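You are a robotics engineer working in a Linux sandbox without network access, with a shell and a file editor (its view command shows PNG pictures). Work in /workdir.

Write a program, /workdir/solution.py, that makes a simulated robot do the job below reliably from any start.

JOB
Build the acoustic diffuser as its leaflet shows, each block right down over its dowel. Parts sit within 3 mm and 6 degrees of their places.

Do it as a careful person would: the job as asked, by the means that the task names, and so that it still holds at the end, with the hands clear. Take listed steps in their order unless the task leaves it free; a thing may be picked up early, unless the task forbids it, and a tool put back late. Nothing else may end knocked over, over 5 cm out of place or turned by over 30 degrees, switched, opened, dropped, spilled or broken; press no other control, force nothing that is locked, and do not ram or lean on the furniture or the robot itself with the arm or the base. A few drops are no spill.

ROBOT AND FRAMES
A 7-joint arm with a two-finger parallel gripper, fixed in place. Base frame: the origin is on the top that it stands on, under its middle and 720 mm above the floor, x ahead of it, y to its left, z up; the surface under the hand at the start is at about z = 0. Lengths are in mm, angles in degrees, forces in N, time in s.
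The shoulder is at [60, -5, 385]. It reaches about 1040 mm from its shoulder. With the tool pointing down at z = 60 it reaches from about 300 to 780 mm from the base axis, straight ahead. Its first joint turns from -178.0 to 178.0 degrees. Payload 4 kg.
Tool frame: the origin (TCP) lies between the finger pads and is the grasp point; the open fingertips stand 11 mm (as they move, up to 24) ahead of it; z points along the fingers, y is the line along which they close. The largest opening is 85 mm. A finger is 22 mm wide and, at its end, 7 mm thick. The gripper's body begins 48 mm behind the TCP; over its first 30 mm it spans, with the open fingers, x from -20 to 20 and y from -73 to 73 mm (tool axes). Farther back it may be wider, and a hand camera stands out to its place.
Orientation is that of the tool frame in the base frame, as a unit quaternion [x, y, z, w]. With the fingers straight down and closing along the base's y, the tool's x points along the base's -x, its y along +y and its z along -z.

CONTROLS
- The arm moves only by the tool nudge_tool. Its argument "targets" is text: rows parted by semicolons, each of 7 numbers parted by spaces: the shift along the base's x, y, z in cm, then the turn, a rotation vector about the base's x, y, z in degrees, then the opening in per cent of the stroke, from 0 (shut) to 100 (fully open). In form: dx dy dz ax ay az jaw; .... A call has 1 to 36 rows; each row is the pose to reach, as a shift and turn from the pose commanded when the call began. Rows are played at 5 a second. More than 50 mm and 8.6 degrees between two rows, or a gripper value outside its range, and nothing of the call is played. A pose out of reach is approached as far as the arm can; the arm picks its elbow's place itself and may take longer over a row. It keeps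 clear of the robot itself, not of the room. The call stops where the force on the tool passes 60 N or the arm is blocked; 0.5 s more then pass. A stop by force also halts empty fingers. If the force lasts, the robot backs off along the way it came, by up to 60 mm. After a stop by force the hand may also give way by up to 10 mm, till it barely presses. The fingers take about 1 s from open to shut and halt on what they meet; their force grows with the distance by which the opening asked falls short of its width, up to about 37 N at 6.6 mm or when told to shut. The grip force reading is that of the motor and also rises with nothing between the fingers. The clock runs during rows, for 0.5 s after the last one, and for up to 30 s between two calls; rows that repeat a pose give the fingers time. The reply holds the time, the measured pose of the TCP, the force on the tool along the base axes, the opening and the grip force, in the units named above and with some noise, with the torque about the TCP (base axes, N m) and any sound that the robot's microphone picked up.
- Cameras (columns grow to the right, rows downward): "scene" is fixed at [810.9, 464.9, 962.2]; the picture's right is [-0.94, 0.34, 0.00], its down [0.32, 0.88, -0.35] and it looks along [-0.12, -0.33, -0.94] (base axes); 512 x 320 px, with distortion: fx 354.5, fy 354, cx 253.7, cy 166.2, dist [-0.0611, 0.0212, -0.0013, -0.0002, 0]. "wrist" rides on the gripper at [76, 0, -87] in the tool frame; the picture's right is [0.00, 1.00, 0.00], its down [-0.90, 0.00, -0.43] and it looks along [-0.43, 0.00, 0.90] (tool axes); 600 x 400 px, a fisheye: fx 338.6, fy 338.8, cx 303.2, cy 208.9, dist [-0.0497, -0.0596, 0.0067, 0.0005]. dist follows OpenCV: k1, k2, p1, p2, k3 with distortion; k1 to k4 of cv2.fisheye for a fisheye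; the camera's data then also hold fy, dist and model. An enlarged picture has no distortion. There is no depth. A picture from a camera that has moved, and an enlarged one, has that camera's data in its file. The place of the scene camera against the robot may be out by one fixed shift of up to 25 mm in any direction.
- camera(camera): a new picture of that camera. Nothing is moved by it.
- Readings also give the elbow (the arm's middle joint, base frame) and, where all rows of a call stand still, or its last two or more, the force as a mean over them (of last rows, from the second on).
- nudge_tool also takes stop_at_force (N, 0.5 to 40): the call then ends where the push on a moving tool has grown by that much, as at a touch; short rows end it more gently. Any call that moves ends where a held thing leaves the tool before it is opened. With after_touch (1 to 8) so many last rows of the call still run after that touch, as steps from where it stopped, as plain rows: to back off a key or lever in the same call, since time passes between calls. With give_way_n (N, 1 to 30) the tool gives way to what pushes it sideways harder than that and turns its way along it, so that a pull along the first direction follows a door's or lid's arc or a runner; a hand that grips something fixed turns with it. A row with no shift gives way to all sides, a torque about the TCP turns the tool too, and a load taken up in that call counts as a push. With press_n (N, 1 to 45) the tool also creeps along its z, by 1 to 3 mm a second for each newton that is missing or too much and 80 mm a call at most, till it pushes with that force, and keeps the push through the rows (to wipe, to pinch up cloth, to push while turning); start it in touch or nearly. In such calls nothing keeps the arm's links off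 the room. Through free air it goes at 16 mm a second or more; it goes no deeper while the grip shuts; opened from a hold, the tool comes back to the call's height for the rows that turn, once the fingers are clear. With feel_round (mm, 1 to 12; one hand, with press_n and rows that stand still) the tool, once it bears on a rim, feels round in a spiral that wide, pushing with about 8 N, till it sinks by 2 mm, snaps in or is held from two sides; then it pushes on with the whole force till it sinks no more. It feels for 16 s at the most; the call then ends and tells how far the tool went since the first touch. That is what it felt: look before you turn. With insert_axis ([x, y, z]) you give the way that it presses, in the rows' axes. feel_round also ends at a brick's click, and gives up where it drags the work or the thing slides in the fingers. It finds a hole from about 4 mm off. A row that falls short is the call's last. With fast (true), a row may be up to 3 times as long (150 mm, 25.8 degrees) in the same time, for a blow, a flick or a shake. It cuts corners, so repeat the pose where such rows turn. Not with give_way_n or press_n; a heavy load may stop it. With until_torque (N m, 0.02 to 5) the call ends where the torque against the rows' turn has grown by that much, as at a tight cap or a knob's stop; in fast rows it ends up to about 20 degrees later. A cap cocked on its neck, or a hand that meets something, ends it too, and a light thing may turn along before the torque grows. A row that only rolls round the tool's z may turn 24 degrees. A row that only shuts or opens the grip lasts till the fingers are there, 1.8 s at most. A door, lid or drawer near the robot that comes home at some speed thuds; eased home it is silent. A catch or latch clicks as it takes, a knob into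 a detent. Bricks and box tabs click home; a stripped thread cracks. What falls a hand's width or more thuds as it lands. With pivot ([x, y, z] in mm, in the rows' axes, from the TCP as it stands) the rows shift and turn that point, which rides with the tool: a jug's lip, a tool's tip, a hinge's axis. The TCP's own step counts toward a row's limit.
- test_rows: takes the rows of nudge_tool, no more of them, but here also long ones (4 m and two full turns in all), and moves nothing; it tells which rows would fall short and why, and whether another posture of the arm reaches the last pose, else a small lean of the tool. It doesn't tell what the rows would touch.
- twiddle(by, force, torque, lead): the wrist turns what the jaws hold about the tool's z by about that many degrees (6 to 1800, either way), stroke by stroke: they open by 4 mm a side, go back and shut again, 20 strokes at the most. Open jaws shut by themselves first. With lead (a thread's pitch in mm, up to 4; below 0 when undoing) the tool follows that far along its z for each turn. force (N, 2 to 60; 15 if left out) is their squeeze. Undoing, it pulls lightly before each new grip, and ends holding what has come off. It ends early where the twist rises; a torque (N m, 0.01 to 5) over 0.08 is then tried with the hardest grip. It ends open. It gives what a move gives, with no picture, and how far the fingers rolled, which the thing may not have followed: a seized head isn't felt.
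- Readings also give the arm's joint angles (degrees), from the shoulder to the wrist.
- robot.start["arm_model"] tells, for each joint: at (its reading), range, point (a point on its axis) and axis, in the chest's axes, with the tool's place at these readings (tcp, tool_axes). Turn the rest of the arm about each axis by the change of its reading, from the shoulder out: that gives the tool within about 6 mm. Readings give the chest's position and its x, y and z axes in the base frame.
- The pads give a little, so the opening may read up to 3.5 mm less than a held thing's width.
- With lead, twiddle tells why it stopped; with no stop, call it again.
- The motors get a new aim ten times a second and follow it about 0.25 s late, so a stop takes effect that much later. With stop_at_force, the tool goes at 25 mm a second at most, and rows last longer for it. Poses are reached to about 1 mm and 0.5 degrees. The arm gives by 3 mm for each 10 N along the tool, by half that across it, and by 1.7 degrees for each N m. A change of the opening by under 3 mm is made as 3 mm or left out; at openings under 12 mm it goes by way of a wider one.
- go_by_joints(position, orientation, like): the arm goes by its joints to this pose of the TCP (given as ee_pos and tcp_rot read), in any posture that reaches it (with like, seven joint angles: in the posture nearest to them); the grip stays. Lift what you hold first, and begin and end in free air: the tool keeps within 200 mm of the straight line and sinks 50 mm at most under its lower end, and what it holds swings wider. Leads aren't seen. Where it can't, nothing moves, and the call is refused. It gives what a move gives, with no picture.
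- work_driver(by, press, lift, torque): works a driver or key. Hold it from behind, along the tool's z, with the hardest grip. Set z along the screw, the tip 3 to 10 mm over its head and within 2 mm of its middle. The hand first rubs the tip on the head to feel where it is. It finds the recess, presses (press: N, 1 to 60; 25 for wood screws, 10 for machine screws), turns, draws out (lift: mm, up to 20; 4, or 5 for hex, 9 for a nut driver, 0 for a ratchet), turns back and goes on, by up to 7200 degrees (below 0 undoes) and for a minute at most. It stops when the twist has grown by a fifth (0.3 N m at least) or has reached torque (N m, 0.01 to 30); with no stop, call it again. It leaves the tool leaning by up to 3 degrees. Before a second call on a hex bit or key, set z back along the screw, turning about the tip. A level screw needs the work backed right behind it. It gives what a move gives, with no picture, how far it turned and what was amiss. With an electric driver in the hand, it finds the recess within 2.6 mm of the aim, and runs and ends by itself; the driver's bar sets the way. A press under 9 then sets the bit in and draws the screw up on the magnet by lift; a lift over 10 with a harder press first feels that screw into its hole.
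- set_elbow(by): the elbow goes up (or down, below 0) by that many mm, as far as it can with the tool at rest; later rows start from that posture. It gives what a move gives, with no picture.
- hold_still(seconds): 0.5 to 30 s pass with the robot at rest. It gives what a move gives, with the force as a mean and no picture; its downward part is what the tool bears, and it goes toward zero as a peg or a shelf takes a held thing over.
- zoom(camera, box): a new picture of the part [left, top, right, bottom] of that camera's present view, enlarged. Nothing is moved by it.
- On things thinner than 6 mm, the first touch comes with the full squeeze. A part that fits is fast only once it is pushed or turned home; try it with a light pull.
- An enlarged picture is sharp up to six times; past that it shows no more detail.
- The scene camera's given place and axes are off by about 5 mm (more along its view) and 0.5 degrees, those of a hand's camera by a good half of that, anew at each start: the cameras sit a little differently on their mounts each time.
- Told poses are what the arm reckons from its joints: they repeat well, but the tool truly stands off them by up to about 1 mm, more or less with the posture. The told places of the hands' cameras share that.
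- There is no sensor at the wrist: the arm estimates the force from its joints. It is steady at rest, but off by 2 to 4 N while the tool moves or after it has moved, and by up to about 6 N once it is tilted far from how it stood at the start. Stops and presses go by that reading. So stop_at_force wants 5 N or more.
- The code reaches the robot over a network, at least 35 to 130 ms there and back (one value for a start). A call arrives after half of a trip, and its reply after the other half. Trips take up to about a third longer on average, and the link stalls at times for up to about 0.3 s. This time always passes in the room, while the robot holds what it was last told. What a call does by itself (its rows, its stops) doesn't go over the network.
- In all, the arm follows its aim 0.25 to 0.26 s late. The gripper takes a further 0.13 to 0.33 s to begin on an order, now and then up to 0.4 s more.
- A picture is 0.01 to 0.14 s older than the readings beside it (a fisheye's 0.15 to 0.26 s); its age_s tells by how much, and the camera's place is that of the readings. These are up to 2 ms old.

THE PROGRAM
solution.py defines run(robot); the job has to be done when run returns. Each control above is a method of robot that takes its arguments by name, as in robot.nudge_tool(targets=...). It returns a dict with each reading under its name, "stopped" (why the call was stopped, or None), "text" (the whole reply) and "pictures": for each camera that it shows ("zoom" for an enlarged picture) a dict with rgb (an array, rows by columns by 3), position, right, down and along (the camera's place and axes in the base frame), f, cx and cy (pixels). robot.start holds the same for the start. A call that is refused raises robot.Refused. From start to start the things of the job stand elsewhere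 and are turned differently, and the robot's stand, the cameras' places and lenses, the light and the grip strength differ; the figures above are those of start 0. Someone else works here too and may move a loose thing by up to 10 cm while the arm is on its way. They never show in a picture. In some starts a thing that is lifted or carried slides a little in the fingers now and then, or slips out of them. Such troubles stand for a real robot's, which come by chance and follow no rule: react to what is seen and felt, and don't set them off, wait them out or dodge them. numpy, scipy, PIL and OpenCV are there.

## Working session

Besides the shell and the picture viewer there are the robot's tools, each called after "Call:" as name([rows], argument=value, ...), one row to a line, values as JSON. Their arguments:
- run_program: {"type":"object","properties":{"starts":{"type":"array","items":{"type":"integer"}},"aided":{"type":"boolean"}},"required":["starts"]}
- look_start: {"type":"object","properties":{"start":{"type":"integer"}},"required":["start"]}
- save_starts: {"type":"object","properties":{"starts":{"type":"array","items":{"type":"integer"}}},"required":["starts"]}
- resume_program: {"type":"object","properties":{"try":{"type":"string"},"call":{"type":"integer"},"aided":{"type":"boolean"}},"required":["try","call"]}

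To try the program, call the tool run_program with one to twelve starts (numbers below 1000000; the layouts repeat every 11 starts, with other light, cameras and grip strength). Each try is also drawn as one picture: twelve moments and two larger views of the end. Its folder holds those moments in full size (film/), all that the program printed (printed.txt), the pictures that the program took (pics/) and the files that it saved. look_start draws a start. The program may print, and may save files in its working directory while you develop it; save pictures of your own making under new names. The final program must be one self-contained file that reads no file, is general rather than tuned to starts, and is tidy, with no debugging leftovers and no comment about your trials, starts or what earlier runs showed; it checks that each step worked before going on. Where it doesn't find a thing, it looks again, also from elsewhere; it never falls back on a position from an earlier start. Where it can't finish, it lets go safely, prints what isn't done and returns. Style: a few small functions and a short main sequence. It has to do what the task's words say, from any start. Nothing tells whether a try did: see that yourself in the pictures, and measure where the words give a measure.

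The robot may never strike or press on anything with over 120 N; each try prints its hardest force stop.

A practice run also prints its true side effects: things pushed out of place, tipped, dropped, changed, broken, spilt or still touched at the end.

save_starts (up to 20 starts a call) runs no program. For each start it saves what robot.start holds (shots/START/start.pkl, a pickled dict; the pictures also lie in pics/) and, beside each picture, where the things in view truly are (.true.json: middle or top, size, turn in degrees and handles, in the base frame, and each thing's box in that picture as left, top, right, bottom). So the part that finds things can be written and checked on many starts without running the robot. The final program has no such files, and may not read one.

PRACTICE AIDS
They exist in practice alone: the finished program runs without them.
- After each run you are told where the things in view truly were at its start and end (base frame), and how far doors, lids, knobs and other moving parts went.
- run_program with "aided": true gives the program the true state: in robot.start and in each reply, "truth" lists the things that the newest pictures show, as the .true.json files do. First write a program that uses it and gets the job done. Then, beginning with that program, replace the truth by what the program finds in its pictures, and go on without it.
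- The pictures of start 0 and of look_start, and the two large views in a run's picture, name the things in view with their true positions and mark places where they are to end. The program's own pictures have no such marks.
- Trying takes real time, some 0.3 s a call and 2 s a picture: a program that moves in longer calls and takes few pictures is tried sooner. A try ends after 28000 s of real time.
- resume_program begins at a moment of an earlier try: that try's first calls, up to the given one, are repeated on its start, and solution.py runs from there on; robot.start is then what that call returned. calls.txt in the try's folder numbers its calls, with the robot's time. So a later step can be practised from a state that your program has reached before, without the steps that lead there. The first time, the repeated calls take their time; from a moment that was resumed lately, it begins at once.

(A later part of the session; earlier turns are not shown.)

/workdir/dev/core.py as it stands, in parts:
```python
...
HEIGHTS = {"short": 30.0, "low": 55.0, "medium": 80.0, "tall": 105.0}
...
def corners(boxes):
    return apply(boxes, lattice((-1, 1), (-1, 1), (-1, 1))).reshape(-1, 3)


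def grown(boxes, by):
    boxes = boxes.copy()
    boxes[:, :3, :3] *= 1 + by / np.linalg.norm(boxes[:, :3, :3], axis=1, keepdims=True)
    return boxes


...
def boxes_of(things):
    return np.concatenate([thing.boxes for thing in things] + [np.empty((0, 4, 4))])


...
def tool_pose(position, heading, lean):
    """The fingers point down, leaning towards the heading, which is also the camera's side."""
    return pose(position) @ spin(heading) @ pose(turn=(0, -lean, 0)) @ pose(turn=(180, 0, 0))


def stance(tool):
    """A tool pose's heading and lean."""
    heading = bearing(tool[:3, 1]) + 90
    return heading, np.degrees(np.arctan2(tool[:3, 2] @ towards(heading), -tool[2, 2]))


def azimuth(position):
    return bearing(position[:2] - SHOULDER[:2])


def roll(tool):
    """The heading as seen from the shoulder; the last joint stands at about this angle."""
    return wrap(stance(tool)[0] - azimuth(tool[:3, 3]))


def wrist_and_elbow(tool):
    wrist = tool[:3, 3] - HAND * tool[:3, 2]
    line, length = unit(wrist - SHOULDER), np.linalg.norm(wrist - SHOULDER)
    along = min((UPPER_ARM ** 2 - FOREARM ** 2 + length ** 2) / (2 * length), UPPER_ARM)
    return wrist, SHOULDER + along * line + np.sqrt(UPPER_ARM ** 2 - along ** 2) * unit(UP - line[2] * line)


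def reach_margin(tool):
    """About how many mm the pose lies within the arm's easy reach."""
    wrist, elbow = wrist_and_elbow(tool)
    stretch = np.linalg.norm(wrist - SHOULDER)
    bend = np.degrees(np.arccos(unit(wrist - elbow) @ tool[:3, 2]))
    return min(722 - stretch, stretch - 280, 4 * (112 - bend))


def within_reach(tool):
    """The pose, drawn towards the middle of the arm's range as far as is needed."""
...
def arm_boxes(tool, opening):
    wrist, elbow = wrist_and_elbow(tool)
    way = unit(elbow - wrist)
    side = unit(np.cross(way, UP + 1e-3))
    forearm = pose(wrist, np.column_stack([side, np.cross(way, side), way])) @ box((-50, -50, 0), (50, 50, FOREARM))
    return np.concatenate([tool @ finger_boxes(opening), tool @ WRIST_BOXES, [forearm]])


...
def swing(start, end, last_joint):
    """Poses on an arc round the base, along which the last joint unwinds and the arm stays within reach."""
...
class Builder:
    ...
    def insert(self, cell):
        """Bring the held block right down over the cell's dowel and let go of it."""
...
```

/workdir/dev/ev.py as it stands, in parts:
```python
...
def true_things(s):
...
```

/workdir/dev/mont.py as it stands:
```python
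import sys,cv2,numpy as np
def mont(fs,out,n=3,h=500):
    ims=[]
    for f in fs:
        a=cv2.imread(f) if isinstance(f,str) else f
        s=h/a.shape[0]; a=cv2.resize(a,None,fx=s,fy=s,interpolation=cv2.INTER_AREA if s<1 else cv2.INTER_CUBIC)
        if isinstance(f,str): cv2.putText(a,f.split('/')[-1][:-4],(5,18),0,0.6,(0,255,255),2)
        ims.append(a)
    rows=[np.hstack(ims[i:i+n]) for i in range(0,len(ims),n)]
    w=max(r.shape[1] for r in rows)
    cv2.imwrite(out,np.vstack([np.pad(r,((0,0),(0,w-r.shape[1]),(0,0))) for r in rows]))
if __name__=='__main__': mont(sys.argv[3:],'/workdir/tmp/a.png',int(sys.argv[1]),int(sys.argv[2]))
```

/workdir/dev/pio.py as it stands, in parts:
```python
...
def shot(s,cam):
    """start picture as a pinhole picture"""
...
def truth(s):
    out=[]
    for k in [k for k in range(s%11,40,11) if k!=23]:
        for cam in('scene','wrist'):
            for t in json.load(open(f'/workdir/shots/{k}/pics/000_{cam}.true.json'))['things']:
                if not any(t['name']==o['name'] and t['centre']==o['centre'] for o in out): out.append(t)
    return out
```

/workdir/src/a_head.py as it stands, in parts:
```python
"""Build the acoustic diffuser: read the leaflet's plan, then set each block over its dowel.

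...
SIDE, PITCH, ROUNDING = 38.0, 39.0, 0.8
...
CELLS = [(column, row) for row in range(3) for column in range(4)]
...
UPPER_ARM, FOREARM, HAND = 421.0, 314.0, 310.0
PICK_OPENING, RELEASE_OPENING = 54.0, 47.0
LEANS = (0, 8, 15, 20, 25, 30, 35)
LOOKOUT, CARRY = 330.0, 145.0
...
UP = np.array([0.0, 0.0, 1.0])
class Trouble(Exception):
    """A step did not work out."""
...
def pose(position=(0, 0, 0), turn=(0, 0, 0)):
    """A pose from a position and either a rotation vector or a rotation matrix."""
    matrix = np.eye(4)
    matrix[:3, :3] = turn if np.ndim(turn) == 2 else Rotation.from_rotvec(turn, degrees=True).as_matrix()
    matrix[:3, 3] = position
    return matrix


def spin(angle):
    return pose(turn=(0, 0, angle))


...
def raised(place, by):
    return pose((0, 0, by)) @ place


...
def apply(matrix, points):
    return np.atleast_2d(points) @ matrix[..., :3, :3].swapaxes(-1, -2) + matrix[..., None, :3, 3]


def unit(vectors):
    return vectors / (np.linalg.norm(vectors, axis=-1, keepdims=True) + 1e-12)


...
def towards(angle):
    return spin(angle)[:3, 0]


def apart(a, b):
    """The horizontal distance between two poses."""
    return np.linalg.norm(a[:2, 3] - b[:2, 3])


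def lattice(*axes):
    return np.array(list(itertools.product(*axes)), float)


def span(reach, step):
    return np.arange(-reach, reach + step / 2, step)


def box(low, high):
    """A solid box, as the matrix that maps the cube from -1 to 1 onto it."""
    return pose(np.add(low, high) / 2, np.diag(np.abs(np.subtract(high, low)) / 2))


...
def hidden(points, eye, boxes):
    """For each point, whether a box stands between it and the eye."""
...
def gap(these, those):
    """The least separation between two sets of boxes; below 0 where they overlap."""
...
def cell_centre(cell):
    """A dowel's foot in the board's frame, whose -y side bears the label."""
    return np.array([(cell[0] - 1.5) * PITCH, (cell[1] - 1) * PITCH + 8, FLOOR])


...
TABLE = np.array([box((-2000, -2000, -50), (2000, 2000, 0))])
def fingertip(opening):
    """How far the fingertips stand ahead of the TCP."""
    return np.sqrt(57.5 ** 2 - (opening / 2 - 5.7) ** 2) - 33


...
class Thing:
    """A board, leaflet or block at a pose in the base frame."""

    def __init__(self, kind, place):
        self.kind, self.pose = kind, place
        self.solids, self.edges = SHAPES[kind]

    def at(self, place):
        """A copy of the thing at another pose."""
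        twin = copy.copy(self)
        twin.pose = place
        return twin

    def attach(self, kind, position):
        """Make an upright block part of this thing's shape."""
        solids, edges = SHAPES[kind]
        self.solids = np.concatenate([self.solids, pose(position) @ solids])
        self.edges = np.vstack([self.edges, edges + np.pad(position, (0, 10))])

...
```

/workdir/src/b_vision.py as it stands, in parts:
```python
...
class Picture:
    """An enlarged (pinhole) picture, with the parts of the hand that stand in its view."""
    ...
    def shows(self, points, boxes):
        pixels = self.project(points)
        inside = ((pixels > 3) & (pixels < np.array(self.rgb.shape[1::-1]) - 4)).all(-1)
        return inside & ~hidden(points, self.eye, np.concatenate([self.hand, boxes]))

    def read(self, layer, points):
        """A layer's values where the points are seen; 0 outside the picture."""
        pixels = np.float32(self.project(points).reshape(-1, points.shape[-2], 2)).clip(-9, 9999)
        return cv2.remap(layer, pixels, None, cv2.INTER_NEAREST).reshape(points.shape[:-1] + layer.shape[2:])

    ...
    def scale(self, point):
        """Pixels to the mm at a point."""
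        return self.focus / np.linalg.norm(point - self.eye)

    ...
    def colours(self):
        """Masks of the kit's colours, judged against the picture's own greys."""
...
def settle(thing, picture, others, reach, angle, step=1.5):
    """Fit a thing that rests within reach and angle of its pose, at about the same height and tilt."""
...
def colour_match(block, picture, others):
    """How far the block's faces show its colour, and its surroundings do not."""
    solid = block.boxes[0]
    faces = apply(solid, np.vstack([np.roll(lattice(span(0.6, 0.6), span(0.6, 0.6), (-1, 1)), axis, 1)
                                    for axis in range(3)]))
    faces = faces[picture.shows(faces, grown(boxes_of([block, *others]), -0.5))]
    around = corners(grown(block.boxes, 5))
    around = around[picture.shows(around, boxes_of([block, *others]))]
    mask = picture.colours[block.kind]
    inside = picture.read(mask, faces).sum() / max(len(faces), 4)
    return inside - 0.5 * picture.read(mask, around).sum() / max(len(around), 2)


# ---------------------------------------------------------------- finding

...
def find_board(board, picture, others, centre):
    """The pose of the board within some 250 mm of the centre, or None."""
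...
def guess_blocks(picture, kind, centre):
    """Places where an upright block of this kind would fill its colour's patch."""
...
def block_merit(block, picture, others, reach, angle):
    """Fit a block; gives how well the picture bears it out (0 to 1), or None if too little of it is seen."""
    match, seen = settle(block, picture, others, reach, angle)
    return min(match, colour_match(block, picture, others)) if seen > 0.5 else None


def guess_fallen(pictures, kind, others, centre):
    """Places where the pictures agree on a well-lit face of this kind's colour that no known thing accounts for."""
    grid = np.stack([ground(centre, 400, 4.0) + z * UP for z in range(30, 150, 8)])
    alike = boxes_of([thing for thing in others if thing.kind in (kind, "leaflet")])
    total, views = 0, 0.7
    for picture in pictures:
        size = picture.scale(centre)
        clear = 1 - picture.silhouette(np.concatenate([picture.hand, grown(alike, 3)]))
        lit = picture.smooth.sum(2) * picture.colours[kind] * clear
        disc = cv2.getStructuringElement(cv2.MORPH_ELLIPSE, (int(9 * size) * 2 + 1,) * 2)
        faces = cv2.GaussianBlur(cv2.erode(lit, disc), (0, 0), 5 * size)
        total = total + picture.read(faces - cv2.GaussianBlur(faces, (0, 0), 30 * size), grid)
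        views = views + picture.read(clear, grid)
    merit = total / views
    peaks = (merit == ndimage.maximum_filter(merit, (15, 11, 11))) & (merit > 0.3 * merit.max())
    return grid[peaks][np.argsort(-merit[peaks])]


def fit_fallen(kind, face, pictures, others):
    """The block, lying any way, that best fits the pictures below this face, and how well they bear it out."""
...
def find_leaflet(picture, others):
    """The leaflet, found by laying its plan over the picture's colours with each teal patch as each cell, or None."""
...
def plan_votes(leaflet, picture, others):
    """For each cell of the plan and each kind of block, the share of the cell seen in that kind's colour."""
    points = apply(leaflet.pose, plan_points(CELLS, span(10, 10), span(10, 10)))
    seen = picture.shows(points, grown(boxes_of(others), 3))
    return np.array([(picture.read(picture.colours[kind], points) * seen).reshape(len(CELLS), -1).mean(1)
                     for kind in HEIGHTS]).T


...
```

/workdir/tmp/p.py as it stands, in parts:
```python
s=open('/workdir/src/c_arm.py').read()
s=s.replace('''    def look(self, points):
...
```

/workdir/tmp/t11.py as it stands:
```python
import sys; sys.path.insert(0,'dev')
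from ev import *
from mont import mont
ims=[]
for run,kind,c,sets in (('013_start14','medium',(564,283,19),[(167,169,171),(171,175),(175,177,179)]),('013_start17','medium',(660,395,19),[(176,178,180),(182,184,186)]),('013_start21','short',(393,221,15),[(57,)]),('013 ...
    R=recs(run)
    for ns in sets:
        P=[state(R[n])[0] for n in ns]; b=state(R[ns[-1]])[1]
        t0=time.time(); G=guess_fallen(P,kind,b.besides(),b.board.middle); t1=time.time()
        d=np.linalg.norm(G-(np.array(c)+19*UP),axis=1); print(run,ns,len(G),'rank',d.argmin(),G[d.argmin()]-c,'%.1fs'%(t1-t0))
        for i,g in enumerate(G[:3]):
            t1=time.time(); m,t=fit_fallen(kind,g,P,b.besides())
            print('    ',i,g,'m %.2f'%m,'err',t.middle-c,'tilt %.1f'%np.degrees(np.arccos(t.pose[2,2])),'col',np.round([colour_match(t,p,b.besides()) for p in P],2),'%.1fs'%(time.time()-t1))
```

```bash
cd /workdir && python3 - <<'E'
s=open('src/b_vision.py').read()
old=s[s.index("    faces = faces[picture.shows"):s.index("# ---------------------------------------------------------------- finding")]
new='''    around, boxes, mask = corners(grown(block.boxes, 5)), boxes_of([block, *others]), picture.colours[block.kind]
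    inside, outside = picture.shows(faces, grown(boxes, -0.5)), picture.shows(around, boxes)
    return (picture.read(mask, faces) @ inside / max(inside.sum(), 4)
            - 0.5 * picture.read(mask, around) @ outside / max(outside.sum(), 2))


'''
s=s.replace(old,new)
s=s.replace("def guess_fallen(pictures, kind, others, centre):","def guess_fallen(pictures, kind, known, centre):")
s=s.replace('''    alike = boxes_of([thing for thing in others if thing.kind in (kind, "leaflet")])\n''','')
s=s.replace("grown(alike, 3)","grown(known, 3)")
s=s.replace("cv2.erode(lit, disc), (0, 0), 5 * size)","cv2.erode(lit, disc), (0, 0), HEIGHTS[kind] / 5 * size)").replace("(0, 0), 30 * size), grid)","(0, 0), HEIGHTS[kind] * size), grid)")
open('src/b_vision.py','w').write(s)
E
cat src/[a-z]_*.py > dev/core.py
sed -i 's/G=guess_fallen(P,kind,b.besides(),b.board.middle)/G=guess_fallen(P,kind,boxes_of([t for t in b.besides()+[Thing(k,b.seat(q)) for q,k in b.placed.items()] if t.kind in (kind,"leaflet")]),b.board.middle)/' tmp/t11.py; python3 tmp/t11.py
```

```text
013_start14 (167, 169, 171) 1 rank 0 [-0.98 -2.92 11.  ] 0.9s
     0 [563.02 280.08  30.  ] m 1.00 err [-2.32  0.53 -0.58] tilt 90.7 col [0.75 0.67 0.52] 9.2s
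013_start14 (171, 175) 2 rank 0 [-0.43  0.96 11.  ] 0.5s
     0 [563.57 283.96  30.  ] m 0.91 err [-1.7   0.99 -0.92] tilt 89.7 col [0.52 0.7 ] 7.4s
     1 [519.57 239.96 142.  ] m 0.46 err [-30.36 -52.79 104.99] tilt 35.2 col [-0.25  0.48] 6.6s
013_start14 (175, 177, 179) 2 rank 0 [-1.19  1.18 11.  ] 0.8s
     0 [562.81 284.18  30.  ] m 0.87 err [-1.87  0.59 -0.23] tilt 90.1 col [0.7 0.7 0. ] 8.5s
     1 [530.81 232.18 142.  ] m 0.55 err [-18.23 -63.76  91.49] tilt 19.6 col [0.22 0.   0.  ] 6.6s
013_start17 (176, 178, 180) 2 rank 0 [ 4.31 -0.57 11.  ] 0.8s
     0 [664.31 394.43  30.  ] m 0.89 err [-0.25  3.14 -3.44] tilt 86.8 col [1. 1. 1.] 11.5s
     1 [652.31 354.43 126.  ] m 0.49 err [ -3.9  -27.87  66.  ] tilt 44.5 col [0.83 1.   0.76] 10.4s
013_start17 (182, 184, 186) 3 rank 0 [ 3.41 -0.81 11.  ] 0.7s
     0 [663.41 394.19  30.  ] m 0.99 err [ 0.63  0.95 -0.  ] tilt 89.8 col [0.   0.81 0.71] 8.9s
     1 [635.41 406.19 142.  ] m 0.37 err [-32.61   7.51 108.36] tilt 6.9 col [ 0.   -0.07  0.67] 8.3s
     2 [599.41 322.19 142.  ] m 0.43 err [-45.12 -55.31  89.78] tilt 43.0 col [0.   0.78 0.  ] 7.9s
013_start21 (57,) 53 rank 3 [12.64 -5.8  31.  ] 0.2s
     0 [453.64 259.2   70.  ] m 0.00 err [ 66.35  53.41 -26.65] tilt 97.0 col [0.] 2.8s
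     1 [465.64 259.2  134.  ] m 0.52 err [75.45 19.83 71.93] tilt 28.6 col [0.75] 3.0s
     2 [417.64 219.2   86.  ] m 0.63 err [-0.3  -1.14  2.47] tilt 4.8 col [1.] 2.9s
013_start15 (110, 112, 114) 14 rank 0 [-1.49  1.02 29.  ] 0.6s
     0 [597.51  65.02  70.  ] m 0.88 err [-1.69 -3.18 -7.92] tilt 14.0 col [0.5  0.62 0.62] 8.3s
     1 [581.51 185.02  30.  ] m 0.62 err [ -4.59 130.83  -7.82] tilt 84.3 col [0.5 0.5 0.5] 7.9s
     2 [693.51 153.02  30.  ] m 0.48 err [ 91.67  69.79 -50.24] tilt 81.0 col [ 0.79  0.9  -0.1 ] 7.5s
013_start15 (114, 118, 120) 13 rank 0 [ 1.85 -3.08 -3.  ] 0.6s
     0 [600.85  60.92  38.  ] m 0.89 err [0.28 0.09 0.41] tilt 12.2 col [0.62 0.62 0.5 ] 8.1s
     1 [580.85 184.92  30.  ] m 0.64 err [ -6.06 135.77 -11.96] tilt 38.5 col [0.5 0.5 0. ] 6.9s
     2 [556.85 108.92 142.  ] m 0.62 err [-26.65  48.76 101.31] tilt 64.5 col [0.5 0.5 0. ] 6.0s
013_start15 (110, 112) 15 rank 0 [-2.03 -0.15 21.  ] 0.5s
     0 [596.97  63.85  62.  ] m 0.97 err [-3.06 -0.72 -9.14] tilt 2.4 col [0.5  0.62] 6.3s
     1 [584.97 183.85  38.  ] m 0.85 err [ -5.42 134.36  13.54] tilt 79.0 col [0.5 0.5] 5.9s
     2 [620.97 119.85  30.  ] m 0.67 err [38.89 58.08 -5.81] tilt 26.1 col [0.5 0.5] 5.4s
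013_start19 (41, 43, 45) 9 rank 0 [0.41 1.54 9.  ] 0.7s
     0 [714.41 141.54  54.  ] m 0.91 err [-2.83  3.17 -2.88] tilt 90.4 col [0.6 0.6 0.6] 8.6s
     1 [770.41 169.54  30.  ] m 0.85 err [ 56.45  18.8  -50.14] tilt 81.7 col [ 1.    0.89 -0.12] 7.6s
     2 [670.41 225.54  38.  ] m 0.64 err [-34.77  97.29 -11.68] tilt 76.9 col [0.5 0.5 0.5] 7.7s
013_start19 (45, 47, 49) 16 rank 0 [-0.05  1.32 17.  ] 0.6s
     0 [713.95 141.32  62.  ] m 0.77 err [-1.68 -0.29 -0.47] tilt 99.0 col [0.7  0.75 0.7 ] 6.9s
     1 [669.95 137.32 134.  ] m 0.60 err [-45.39 -12.    73.12] tilt 78.7 col [0.5 0.  0.6] 6.0s
     2 [657.95 185.32  30.  ] m 0.49 err [-70.94  62.99 -26.37] tilt 90.8 col [0.5 0.5 0.5] 7.7s
013_start19 (41, 43) 15 rank 0 [0.92 0.95 1.  ] 0.5s
     0 [714.92 140.95  46.  ] m 0.86 err [-1.53  2.63 -1.15] tilt 90.5 col [0.58 0.58] 6.7s
     1 [766.92 168.95  54.  ] m 0.78 err [ 56.33  18.57 -55.35] tilt 83.3 col [ 0.15 -0.1 ] 6.2s
     2 [670.92 224.95  38.  ] m 0.81 err [-34.26  90.9  -26.26] tilt 81.8 col [0.5 0.5] 6.8s
013_start19 (49, 51, 53) 19 rank 0 [-5.96  4.18 17.  ] 0.7s
     0 [708.04 144.18  62.  ] m 0.70 err [ 1.02 -0.42  0.27] tilt 79.1 col [0.7 0.6 0.7] 8.9s
     1 [668.04 136.18 142.  ] m 0.50 err [-34.69   8.42  79.78] tilt 51.1 col [ 0.71 -0.25 -0.5 ] 5.1s
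     2 [720.04  96.18 142.  ] m 0.42 err [ 17.47 -53.32  84.48] tilt 75.6 col [0.26 0.42 0.13] 7.9s
```

```bash
cd /workdir && cat > tmp/t12.py <<'E'
import sys; sys.path.insert(0,'dev')
from ev import *
from mont import mont
ims=[]
for s in range(11):
    p=Picture(pio.shot(s,'scene'))
    x,y=np.meshgrid(np.arange(-200,1100,2.5),np.arange(800,-800,-2.5)); G=np.dstack([x,y,0*x])
    im=np.uint8(p.read(p.rgb,G)[...,::-1]).copy()
    U=lambda q:np.int32(np.c_[(q[:,0]+200)/2.5,(800-q[:,1])/2.5])
    T=true_things(s)
    for t in T: cv2.polylines(im,[cv2.convexHull(U(corners(t.boxes)))],True,(0,255,0),1)
    H=cv2.convexHull(U(np.array([t.middle for t in T if t.kind in HEIGHTS]))); cv2.polylines(im,[H],True,(0,255,255),1)
    for t in pio.truth(s):
        if 'diffuser' not in t['name']: cv2.circle(im,tuple(U(np.array([t['centre']]))[0].tolist()),4,(255,0,255),-1); 
    cv2.circle(im,(80,320),20,(0,0,255),2); cv2.circle(im,(80,320),220,(0,0,255),1)
    cv2.putText(im,str(s),(5,22),0,0.8,(0,255,255),2); ims.append(im)
    print(s,[(t['name'],t['centre'],t['size']) for t in pio.truth(s) if 'diffuser' not in t['name'] and 'jumper' not in t['name']][:3])
mont(ims,'tmp/a.png',4,520)
E
python3 tmp/t12.py
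```

```text
0 []
1 []
2 []
3 []
4 []
5 []
6 [('voice chain chart', [328.0, -441.0, 133.0], [420.0, 193.0, 265.0])]
7 []
8 []
9 []
10 []
```

View /workdir/tmp/a.png

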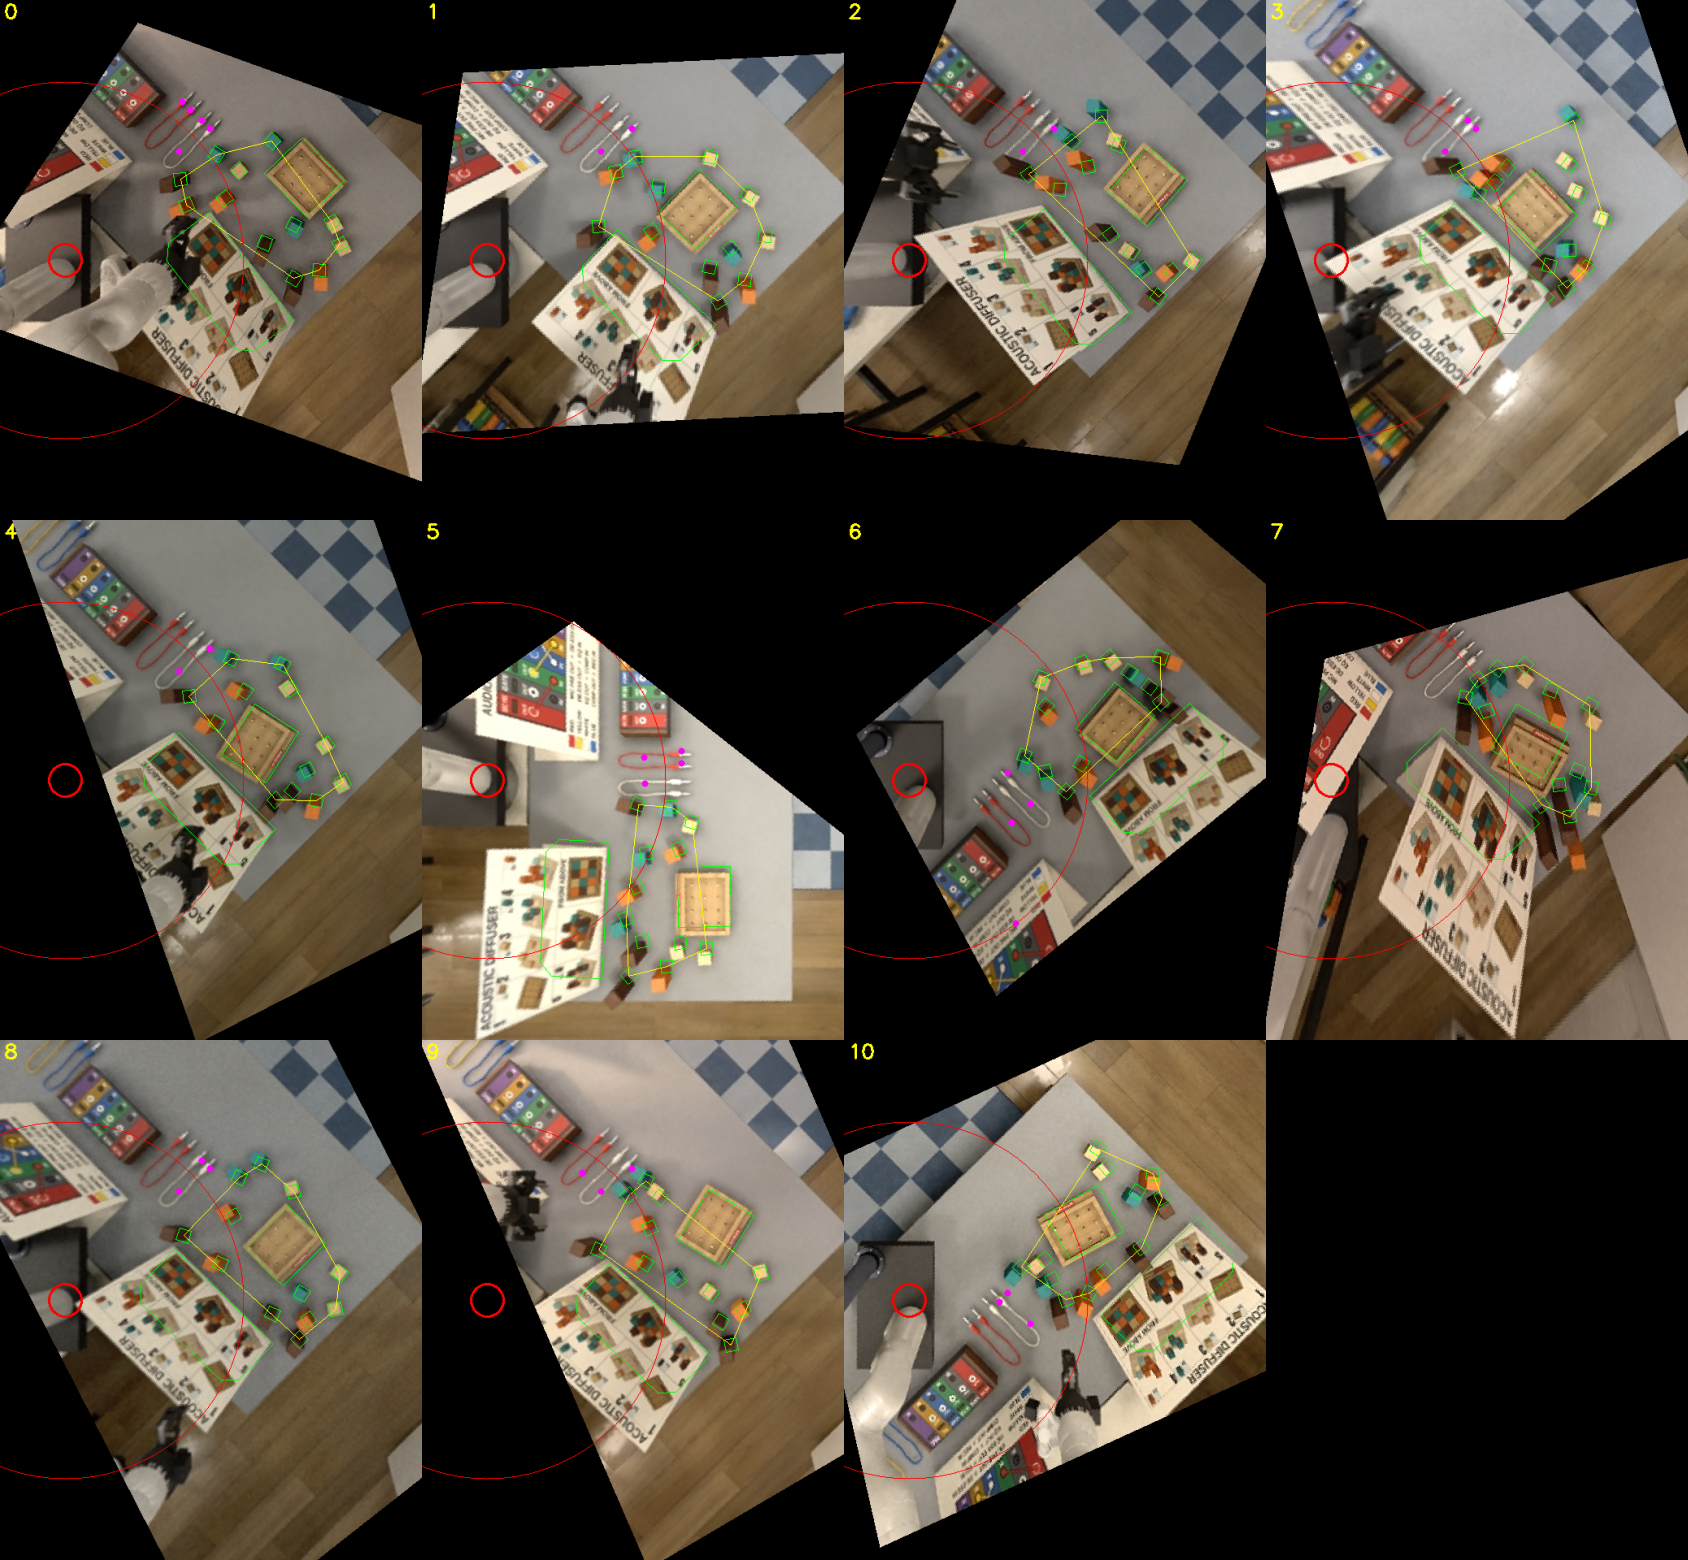

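```bash
cd /workdir && python3 - <<'E'
s=open('src/a_head.py').read()
s=s.replace("PICK_OPENING, RELEASE_OPENING = 54.0, 47.0\n","JAW, WIDE_OPEN = 48.0, 85.0\n")
s=s.replace('''        self.kind, self.pose = kind, place
''','''        self.kind, self.pose, self.faith = kind, place, 0.0
''')
s=s.replace('''    """A board, leaflet or block at a pose in the base frame."""''','''    """A board, leaflet or block at a pose in the base frame; faith is the evidence for which end has the hole."""''')
open('src/a_head.py','w').write(s)

s=open('src/b_vision.py').read()
s=s.replace('''    match, seen = settle(block, picture, others, reach, angle)
    return min(match, colour_match(block, picture, others)) if seen > 0.5 else None
''','''    allowance = 0 if block.standing else 0.35
    match, seen = settle(block, picture, others, reach, angle)
    return min(match, colour_match(block, picture, others) + allowance) if seen > 0.5 else None
''')
old="# ---------------------------------------------------------------- finding"
new='''def hole_evidence(block, picture, others):
    """Above 0 if the end face in view bears out which end has the hole, below 0 if it tells against that."""
    facing = block.pose[:3, 2] @ unit(picture.eye - block.middle)
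    face = apply(block.pose, lattice(span(13, 1), span(13, 1), [HEIGHTS[block.kind] * (facing > 0)]))
    facing = block.pose[:3, 2] @ unit(picture.eye - face.mean(0)) * np.sign(facing), np.sign(facing)
    if facing[0] < 0.25 or not picture.shows(face, boxes_of(others)).all():
        return 0.0
    light = cv2.blur(np.log(picture.read(picture.smooth, face).sum(1) + 12).reshape(27, 27), (4, 4))
    beside = np.min([light[:11, 8:19], light[16:, 8:19], light[8:19, :11], light[8:19, 16:]], axis=0)
    depth = (beside - light[8:19, 8:19]).max()
    block.debug = depth, facing[0], picture.scale(block.middle)
    return facing[0] * facing[1] * np.clip((0.12 - depth) / 0.08, -1, 1)


'''+old
s=s.replace(old,new)
open('src/b_vision.py','w').write(s)

s=open('src/c_arm.py').read()
s=s.replace('''def azimuth(position):''','''def backed(tool, by):
    """The tool, drawn back as steeply upward as the fingers allow."""
    return pose(by * unit(UP - tool[2, 1] * tool[:3, 1])) @ tool


def azimuth(position):''')
open('src/c_arm.py','w').write(s)
E
cat > src/d_bench.py <<'E'
# ---------------------------------------------------------------- what stands where

class Bench:
    """What is known of the things on the table, kept up to date from the hand camera's pictures."""

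    def __init__(self, board):
        self.board, self.board_found = board, True
        self.leaflet = self.held = self.mishap = None
        self.loose, self.placed, self.homes, self.shunned = [], {}, [], []
        self.votes = np.zeros((len(CELLS), len(HEIGHTS)))

    def besides(self, *things):
        known = (self.board if self.board_found else None, self.leaflet, self.held, *self.loose)
        return [thing for thing in known if thing and thing not in things]

    def obstacles(self, *things):
        return np.concatenate([boxes_of(self.besides(self.held, *things)), TABLE])

    def plan(self):
        """The kind of block for each cell, or None while the leaflet's plan is in doubt."""
        second, first = np.sort(self.votes)[:, -2:].T
        kinds = [list(HEIGHTS)[index] for index in self.votes.argmax(1)]
        sure = (first > 2 * second + 0.5).all() and all(kinds.count(kind) == 3 for kind in HEIGHTS)
        return dict(zip(CELLS, kinds)) if sure else None

    def seat(self, cell):
        return self.board.pose @ pose(cell_centre(cell))

    def every(self, kind):
        """All known things of a kind, be they loose, held or in their places."""
        return ([thing for thing in self.besides() if thing.kind == kind]
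                + [Thing(kind, self.seat(cell)) for cell in self.placed if self.placed[cell] == kind])

    def lacks(self, kind):
        return len(self.every(kind)) < 3

    def complete(self):
        return self.board_found and self.leaflet and self.plan() and not any(map(self.lacks, HEIGHTS))

    def lose(self, block):
        """Forget a block that may now lie any way near where it was."""
        self.loose = [other for other in self.loose if other is not block]
        self.held, self.mishap = None, block.middle

    def track_board(self, picture):
        """Follow the board; tells whether this picture gives its pose."""
        others = self.besides(self.board)
        trial = self.board.at(self.board.pose)
        match, seen = settle(trial, picture, others, 4, 2, 1.0)
        if match > 0.6 and seen > 0.2:
            place = trial.pose
        elif self.board_found and seen <= 0.2:
            return False
        else:
            place = find_board(self.board, picture, others, self.board.middle)
        self.board_found = place is not None
        if self.board_found:
            self.board.pose = place
        return self.board_found

    def track_leaflet(self, picture):
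        others = self.besides(self.leaflet)
        if self.leaflet:
            match, seen = settle(self.leaflet.at(self.leaflet.pose), picture, others, 4, 2, 2.0)
            if match < 0.5 and seen > 0.3:
                self.leaflet = None
        self.leaflet = self.leaflet or find_leaflet(picture, others)
        if self.leaflet and not self.plan():
            self.votes += plan_votes(self.leaflet, picture, others)

    def check_ends(self, block, picture):
        """Turn the block's pose over if the pictures show its hole at the other end."""
        block.faith = min(block.faith, 1) + hole_evidence(block, picture, self.besides(block))
        if block.faith < 0:
            block.pose, block.faith = block.pose @ pose(HEIGHTS[block.kind] * UP, (180, 0, 0)), -block.faith

    def track_blocks(self, picture):
        """Follow the loose blocks and forget those that are gone; gives the ones that do not look as they should."""
        doubted = []
        for block in list(self.loose):
            others = self.besides(block)
            for reach, angle, needed in ((5, 6, 0.6), (21, 45, 0.7)):
                trial = block.at(block.pose)
                merit = block_merit(trial, picture, others, reach, angle)
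                if merit is None:
                    break
                if merit > needed:
                    block.pose = trial.pose
                    self.check_ends(block, picture)
                    break
            else:
                doubted.append(block)
                if colour_match(block, picture, others) < 0.45:
                    self.loose.remove(block)
        return doubted

    def find_standing(self, picture, kind):
        for spot in guess_blocks(picture, kind, self.board.middle):
            block, others = Thing(kind, pose(spot)), self.besides()
            if self.lacks(kind) and gap(block.boxes, boxes_of(others)) > -15:
                merit = block_merit(block, picture, others, 12, 45)
                if merit is not None and merit > 0.7 and gap(block.boxes, boxes_of(others)) > -4:
                    self.loose.append(block)
                    self.homes.append(block.pose[:3, 3] * (1, 1, 0))

    def suspects(self, pictures, kind, centre, reach):
        return guess_fallen(pictures, kind, boxes_of(self.every(kind) + self.every("leaflet")), centre, reach)

    def find_fallen(self, pictures, kind, centre):
        """Add the block, lying any way, that close pictures from several sides show near the centre."""
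        for face in self.suspects(pictures, kind, centre, 40)[:2]:
            merit, block = fit_fallen(kind, face, pictures, self.besides())
            if merit > 0.7 and gap(block.boxes, self.obstacles()) > -4:
                self.loose.append(block)
                for picture in pictures:
                    self.check_ends(block, picture)
                return

    def observe(self, picture):
        """Bring everything up to date; gives the loose blocks that are in doubt."""
        self.track_leaflet(picture)
        self.track_board(picture)
        doubted = self.track_blocks(picture)
        for kind in filter(self.lacks, HEIGHTS):
            if self.mishap is None:
                self.find_standing(picture, kind)
        return doubted

    def free_spots(self, block):
        """The roomiest places, handy for the arm, among and between those where blocks have stood."""
        obstacles, column = boxes_of(self.besides(block)), box((-20, -20, 0), (20, 20, 100))
        spots, chosen = [(a + b) / 2 for a, b in itertools.combinations_with_replacement(self.homes, 2)], []
        room = [min(gap(pose(spot) @ column[None], obstacles), 60) for spot in spots]
        for index in np.argsort(0.15 * np.abs(np.linalg.norm(spots, axis=1) - 550) - room):
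            if room[index] > 15 and all(np.linalg.norm(spots[index] - other) > 50 for other in chosen):
                chosen.append(spots[index])
        return chosen[:5]


E
cat > src/e_plan.py <<'E'
# ---------------------------------------------------------------- planning

def grasp(kind, lean, inset=12.0, short_by=0.0):
    """The tool's pose in a block's frame: it closes along y, with the fingertips on the axis near the end it faces."""
    anchor = HEIGHTS[kind] - inset if abs(lean) <= 90 else inset
    deeper = max(0, 7.5 - 11 * abs(np.sin(np.radians(lean)))) - short_by
    return tool_pose(anchor * UP, 0, lean) @ pose((0, 0, deeper - fingertip(SIDE)))


def fitting_grasps(kind):
    """Grasps by the head, with which a block can be set between its neighbours; each comes after its worth."""
    return [(0, grasp(kind, lean)) for lean in LEANS]


def rough_grasps(kind):
    """Grasps from all sides, by an end or the middle, deep or shallow; each comes after its worth."""
    return [(inset / 20 - 0.7 * short_by, grasp(kind, lean, inset, short_by))
            for lean in range(-180, 180, 15) for short_by in (0, 10)
            for inset in (12, HEIGHTS[kind] / 2)[:1 + (45 <= abs(lean) <= 135)]]


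def wrist_allows(tool):
    lean = stance(tool)[1]
    return -50 < lean < 65 and abs(tool[2, 1]) < 0.75 and abs(roll(tool)) + 0.6 * max(lean - 15, 0) < 150


def comfort(tool, bench, obstacles):
    """How well the arm can come down to the pose; minus infinity if it cannot, or only through unknown space."""
    if not wrist_allows(tool):
        return -np.inf
    column, slant = [backed(tool, by) for by in (0, 20, 45, 80, 130)], np.degrees(np.arccos(-tool[2, 2].clip(-1, 1)))
    astray = np.linalg.norm((wrist_and_elbow(tool)[0] - [bench.board.middle, *bench.homes])[:, :2], axis=1).min()
    if min(map(reach_margin, column)) < 0 or (slant > 37 and astray > 170):
        return -np.inf
    room = gap(np.concatenate([arm_boxes(place, JAW) for place in column]), obstacles)
    failures = sum(apart(tool, bad) < 20 and np.abs(tool - bad)[:3, :3].max() < 0.3 for bad in bench.shunned)
    return -np.inf if room < 1.5 else -40 / min(room, 25) - 0.1 * slant - 0.01 * abs(roll(tool)) - 20 * failures


def best_turn(place, grip, bench, obstacles):
    """Of a block's four like poses, the one that is easiest on the arm, after that ease."""
    turned = [place @ spin(angle) for angle in range(0, 360, 90)]
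    return max(((comfort(twin @ grip, bench, obstacles), twin) for twin in turned), key=lambda entry: entry[0])


def best_goal(goals, grip, bench, obstacles):
    """Of goals that come after their worth, the best one for this grasp: its merit, index and pose."""
    best = (-np.inf, None, None)
    for index in sorted(range(len(goals)), key=lambda index: -goals[index][0]):
        worth, goal = goals[index]
        if worth > best[0]:
            ease, place = best_turn(goal, grip, bench, obstacles)
            best = (worth + ease, index, place) if worth + ease > best[0] else best
    return best


def best_move(bench, blocks, grasps, goals):
    """The block, turned to suit, the grasp and the goal's index that make the best move, or None."""
    moves = []
    for block, (worth, grip) in itertools.product(blocks, grasps):
        obstacles = bench.obstacles(block)
        ease, place = best_turn(block.pose, grip, bench, obstacles)
        if np.isfinite(ease):
            merit, index, _ = best_goal(goals, grip, bench, obstacles)
            moves.append((worth + ease + merit, block, place, grip, index))
    merit, block, place, grip, index = max(moves, key=lambda entry: entry[0], default=(-np.inf, *[None] * 4))
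    if not np.isfinite(merit):
        return None
    block.pose = place
    return block, grip, index


def rests(bench, block):
    """Poses for the block at free spots, each after its worth: the nearer upright and the handier, the better."""
    obstacles, found = bench.obstacles(block), []
    postures = [(tilt, turn) for tilt in (0, 90, 180) for turn in range(0, 360 if tilt == 90 else 90, 30)]
    for spot, (tilt, turn) in itertools.product(bench.free_spots(block), postures):
        height = SIDE if tilt == 90 else HEIGHTS[block.kind]
        place = (pose(spot + height / 2 * UP, (0, 0, azimuth(spot) + turn)) @ pose(turn=(0, tilt, 0))
                 @ pose(-HEIGHTS[block.kind] / 2 * UP))
        onward = max(best_turn(place, grasp(block.kind, lean), bench, obstacles)[0]
                     for lean in {max(tilt - 45, 0), min(45 - tilt, 0)})
        if np.isfinite(onward) and gap(place @ block.solids, obstacles[:-1]) > 12:
            found.append((onward - tilt / 3, place))
    return found


def vantages(centre, side):
    """Poses that look down on a place with the hand turned three ways, then from all round it."""
    spots = [(centre, turn * side) for turn in (100, 0, -100)]
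    spots += [(centre + reach * towards(azimuth(centre) + side * around), side * turn)
              for reach, shift in ((170, 0), (300, 45))
              for around, turn in ((-90 + shift, -45), (180 + shift, 0), (90 + shift, 45), (shift, 0))]
    return [within_reach(tool_pose(spot * (1, 1, 0) + LOOKOUT * UP, azimuth(spot) + turn, 28)) for spot, turn in spots]


def close_vantages(target, camera, obstacles):
    """Three poses, as far apart as may be, from which the hand camera has a free, slanting view of the target."""
    views = []
    for turn, slant in itertools.product(range(-120, 121, 30), (30, 15, -15, -30)):
        heading = azimuth(target) + turn
        eye = target * (1, 1, 0) + 420 * UP - 390 * np.tan(np.radians(slant)) * towards(heading)
        tool = tool_pose(eye, heading, slant + 18) @ pose(-camera[:3, 3])
        if wrist_allows(tool) and reach_margin(tool) > 10 and gap(arm_boxes(tool, WIDE_OPEN), obstacles) > 20:
            views.append((eye, tool, 1 - 0.8 * hidden(grown(pose(target)[None], 0)[:, :3, 3], eye, obstacles)[0]))

    def spread(three):
        eyes, _, clear = zip(*three)
        return np.linalg.norm(np.cross(eyes[1] - eyes[0], eyes[2] - eyes[0])) * np.prod(clear)

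    return [tool for _, tool, _ in max(itertools.combinations(views, 3), key=spread, default=views)]


def route(arm, goal, load, obstacles):
    """Up, round the base and down to the goal, at the lowest height that clears everything."""
    def solids(tool):
        return np.concatenate([arm_boxes(tool, arm.opening), tool @ load])

    for height in range(int(CARRY), 400, 40):
        start, end = (within_reach(raised(tool, max(0, height - corners(solids(tool))[:, 2].min())))
                      for tool in (arm.aim, goal))
        arc = swing(start, end, arm.last_joint)
        if all(gap(solids(tool), obstacles) > 15 for tool in arc):
            return [start, *arc, goal]
    raise Trouble("no free way for the arm")


E
sed -i 's/hidden(grown(pose(target)\[None\], 0)\[:, :3, 3\], eye, obstacles)/hidden(target, eye, obstacles)/' src/e_plan.py
sed -i 's/def guess_fallen(pictures, kind, known, centre):/def guess_fallen(pictures, kind, known, centre, reach):/; s/ground(centre, 400, 4.0)/ground(centre, reach, 4.0)/' src/b_vision.py
cat src/[a-e]_*.py > dev/core.py
cat > tmp/t13.py <<'E'
import sys; sys.path.insert(0,'dev')
from ev import *
TRUE=dict(zip(CELLS,[list(HEIGHTS)[i] for i in [0,2,1,3, 3,1,2,0, 2,0,3,1]]))
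rng=np.random.default_rng(int(sys.argv[1]))
def fresh(s):
    T=true_things(s)
    bench=Bench([t for t in T if t.kind=='board'][0]); bench.leaflet=[t for t in T if t.kind=='leaflet'][0]
    bench.loose=[t for t in T if t.kind in HEIGHTS]; bench.homes=[t.pose[:3,3].copy() for t in bench.loose]
    return bench
for it in range(int(sys.argv[2])):
    s=rng.integers(11); bench=fresh(s); n=rng.integers(12); order=sorted(bench.loose,key=lambda b:HEIGHTS[b.kind]+rng.random())
    for b in order[:n]:
        c=[c for c in CELLS if TRUE[c]==b.kind and c not in bench.placed][0]
        bench.loose.remove(b); bench.placed[c]=b.kind; bench.board.attach(b.kind,cell_centre(c))
    b=order[n] if n<len(order) else None
    if b is None: continue
    home=b.pose[:3,3].copy(); H=HEIGHTS[b.kind]; tilt=rng.choice([90,90,90,180])
    while True:
        c=home+rng.normal(0,50,3)*(1,1,0)
        b.pose=pose(c+(19 if tilt==90 else H/2)*UP,(0,0,rng.uniform(0,360)))@pose(turn=(0,tilt,0))@pose(-H/2*UP)
        g=gap(b.boxes,bench.obstacles(b)[:-1])
        if g>0 and (g<6 or it%2): break
    out=[f's{s} n{n} {b.kind} r{np.linalg.norm(c):.0f} t{tilt} g{g:.0f}']; t0=time.time()
    for step in range(6):
        if b.standing: break
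        for blk in sorted(bench.loose,key=lambda o:np.linalg.norm(o.middle-b.middle))[:4]:
            goals=rests(bench,blk); mv=best_move(bench,[blk],rough_grasps(blk.kind),goals)
            if mv: break
        else: out.append('NONE'); break
        _,grip,ix=mv; t1=blk.pose@grip
        m,ix,place=best_goal(goals,grip,bench,bench.obstacles(blk)); t2=place@grip; blk.pose=place
        out.append(('' if blk is b else 'OTHER ')+f'L{stance(t1)[1]:.0f}>{stance(t2)[1]:.0f} r{roll(t1):.0f}>{roll(t2):.0f} t{np.degrees(np.arccos(place[2,2])):.0f} ({len(goals)})')
    print(' | '.join(out),'OK' if b.standing else 'FAIL','%.0fs'%(time.time()-t0),flush=True)
E
(timeout 400 python3 tmp/t13.py 1 24 > tmp/o1.txt 2>&1 &) ; timeout 400 python3 tmp/t13.py 2 24 > tmp/o2.txt 2>&1; sleep 5; cat tmp/o1.txt tmp/o2.txt
```

```text
s5 n6 medium r528 t90 g4 | L-0>-0 r39>-30 t90 (40) | L45>-45 r-31>-88 t0 (40) OK 18s
s8 n6 medium r590 t90 g1 | L-30>60 r75>-63 t0 (36) OK 5s
/workdir/tmp/t13.py:32: RuntimeWarning: invalid value encountered in arccos
  out.append(('' if blk is b else 'OTHER ')+f'L{stance(t1)[1]:.0f}>{stance(t2)[1]:.0f} r{roll(t1):.0f}>{roll(t2):.0f} t{np.degrees(np.arccos(place[2,2])):.0f} ({len(goals)})')
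s1 n10 tall r346 t180 g5 | OTHER L-0>0 r-10>0 tnan (43) | OTHER L0>0 r0>0 tnan (43) | OTHER L0>0 r0>0 tnan (43) | OTHER L0>0 r0>0 tnan (43) | OTHER L0>0 r0>0 tnan (43) | OTHER L0>0 r0>0 tnan (43) FAIL 68s
s7 n8 medium r489 t180 g11 | L0>0 r-54>0 t180 (41) | L60>-30 r92>57 t90 (41) | L-30>60 r-119>31 tnan (41) OK 29s
s5 n6 medium r506 t90 g2 | L-30>60 r97>-31 t0 (40) OK 11s
s4 n4 low r543 t90 g21 | L-0>-0 r135>-31 t90 (25) | L-30>60 r149>-31 t0 (25) OK 10s
s4 n2 short r795 t90 g6 | OTHER L15>15 r-6>0 t0 (29) | L15>15 r-20>-30 t90 (18) | L45>-45 r-31>119 t0 (18) OK 14s
s5 n5 low r590 t90 g85 | L15>15 r40>-122 t90 (19) | L45>-45 r62>58 t0 (19) OK 13s
s0 n4 low r480 t90 g2 | L-30>-30 r85>57 t90 (28) | L-45>45 r-119>-0 t0 (28) OK 13s
s1 n1 short r761 t180 g44 | L0>0 r1>30 t180 (17) | L0>0 r30>30 t180 (17) | L0>0 r30>30 t180 (17) | L0>0 r30>30 t180 (17) | L0>0 r30>30 t180 (17) | L0>0 r30>30 t180 (17) FAIL 20s
s0 n2 short r840 t180 g2 | OTHER L0>0 r51>0 t0 (24) | OTHER L15>15 r0>30 t0 (28) | OTHER L-0>0 r30>-30 t0 (28) | OTHER L-0>-0 r-26>0 t0 (32) | OTHER L-0>-0 r0>0 t0 (32) | OTHER L-0>-0 r0>0 t0 (32) FAIL 71s
s3 n0 short r804 t90 g5 | OTHER L15>15 r54>0 t0 (27) | L15>15 r36>0 t90 (12) | L15>15 r0>0 t90 (12) | L15>15 r0>0 t90 (12) | L15>15 r0>0 t90 (12) | L15>15 r0>0 t90 (12) FAIL 17s
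s4 n7 medium r674 t90 g3 | L0>-0 r-8>149 t90 (40) | L45>-45 r-31>89 t0 (40) OK 11s
s2 n10 tall r856 t90 g88 | L-30>60 r-124>62 t0 (43) OK 4s
s5 n8 medium r615 t180 g3 | L45>-45 r34>59 t90 (46) | L45>-45 r62>-88 t0 (46) OK 24s
s8 n2 short r747 t90 g5 | L15>15 r76>61 t90 (16) | L45>-45 r-123>58 t0 (16) OK 8s
s0 n5 low r481 t90 g4 | L30>30 r107>0 t90 (28) | L45>-45 r-0>29 t0 (28) OK 7s
s2 n11 tall r565 t180 g29 | L60>-30 r-62>-29 t90 (47) | L45>-45 r-31>-88 t0 (47) OK 20s
s6 n0 short r466 t180 g1 | L-15>-15 r95>0 t180 (23) | L0>0 r0>0 t180 (23) | L0>0 r0>0 t180 (23) | L0>0 r0>0 t180 (23) | L0>0 r0>0 t180 (23) | L0>0 r0>0 t180 (23) FAIL 28s
s9 n6 medium r567 t90 g56 | L-30>60 r-86>-31 t0 (37) OK 8s
s9 n3 low r576 t90 g3 | L-30>-30 r49>-28 t90 (28) | L45>-45 r-32>58 t0 (28) OK 8s
s7 n9 tall r729 t90 g16 | L0>0 r52>-32 t90 (40) | L45>-45 r-31>-89 t0 (40) OK 12s
s2 n6 medium r501 t90 g1 | L0>0 r144>-31 t90 (35) | L-30>60 r149>-31 t0 (35) OK 11s
s1 n7 medium r834 t90 g74 | L15>15 r-23>30 t90 (38) | L45>-45 r31>-88 t0 (38) OK 12s
s4 n3 low r506 t180 g3 | L-15>-15 r-43>60 t180 (26) | L0>0 r60>60 t180 (26) | L0>0 r60>60 t180 (26) | L0>0 r60>60 t180 (26) | L0>0 r60>60 t180 (26) | L0>0 r60>60 t180 (26) FAIL 28s
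s9 n10 tall r894 t90 g89 | OTHER L0>0 r-27>0 t0 (50) | OTHER L0>0 r0>0 t0 (50) | OTHER L0>0 r0>0 t0 (50) | OTHER L0>0 r0>0 t0 (50) | OTHER L0>0 r0>0 t0 (50) | OTHER L0>0 r0>0 t0 (50) FAIL 98s
s9 n11 tall r324 t90 g2 | NONE FAIL 3s
s3 n11 tall r647 t90 g1 | L-0>0 r-14>-28 t90 (36) | L-45>45 r-29>-0 t0 (36) OK 9s
s8 n9 tall r699 t90 g2 | L-30>60 r-71>31 t0 (40) OK 5s
s9 n1 short r753 t90 g2 | OTHER L15>15 r37>0 t0 (30) | OTHER L0>0 r-27>0 t0 (31) | L-0>0 r-12>-120 t90 (20) | L15>15 r-121>0 t90 (20) | L15>15 r0>0 t90 (20) | L15>15 r0>0 t90 (20) FAIL 38s
s10 n3 low r435 t180 g0 | L-45>-45 r47>118 t180 (32) | L15>15 r-60>0 t180 (32) | L0>0 r0>0 t180 (32) | L0>0 r0>0 t180 (32) | L0>0 r0>0 t180 (32) | L0>0 r0>0 t180 (32) FAIL 31s
s2 n7 medium r555 t90 g76 | L-45>45 r72>0 t0 (47) OK 15s
s3 n8 medium r610 t90 g2 | L0>0 r-30>-0 t90 (33) | L45>-45 r-0>-149 t0 (33) OK 8s
s1 n7 medium r478 t90 g128 | L-45>45 r-24>0 t0 (51) OK 8s
s2 n9 tall r719 t90 g2 | L0>0 r56>85 t90 (41) | L-45>45 r88>0 t0 (41) OK 14s
s9 n4 low r614 t90 g26 | L-45>45 r-92>0 t0 (38) OK 13s
s2 n0 short r836 t90 g3 | OTHER L15>15 r45>0 t0 (27) | L45>-45 r-16>-118 t0 (12) OK 17s
s1 n9 tall r681 t90 g32 | L0>0 r-15>0 t90 (43) | L-45>45 r0>0 t0 (43) OK 10s
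s6 n8 medium r583 t180 g1 | L60>-30 r-27>28 t90 (49) | L45>-45 r31>0 t0 (49) OK 25s
s8 n8 medium r504 t90 g18 | L0>0 r-15>0 t90 (47) | L45>-45 r-0>-88 t0 (47) OK 11s
s10 n9 tall r602 t90 g6 | L45>-45 r-12>0 t0 (38) OK 4s
s4 n6 medium r566 t90 g2 | L-30>60 r90>-31 t0 (32) OK 5s
```

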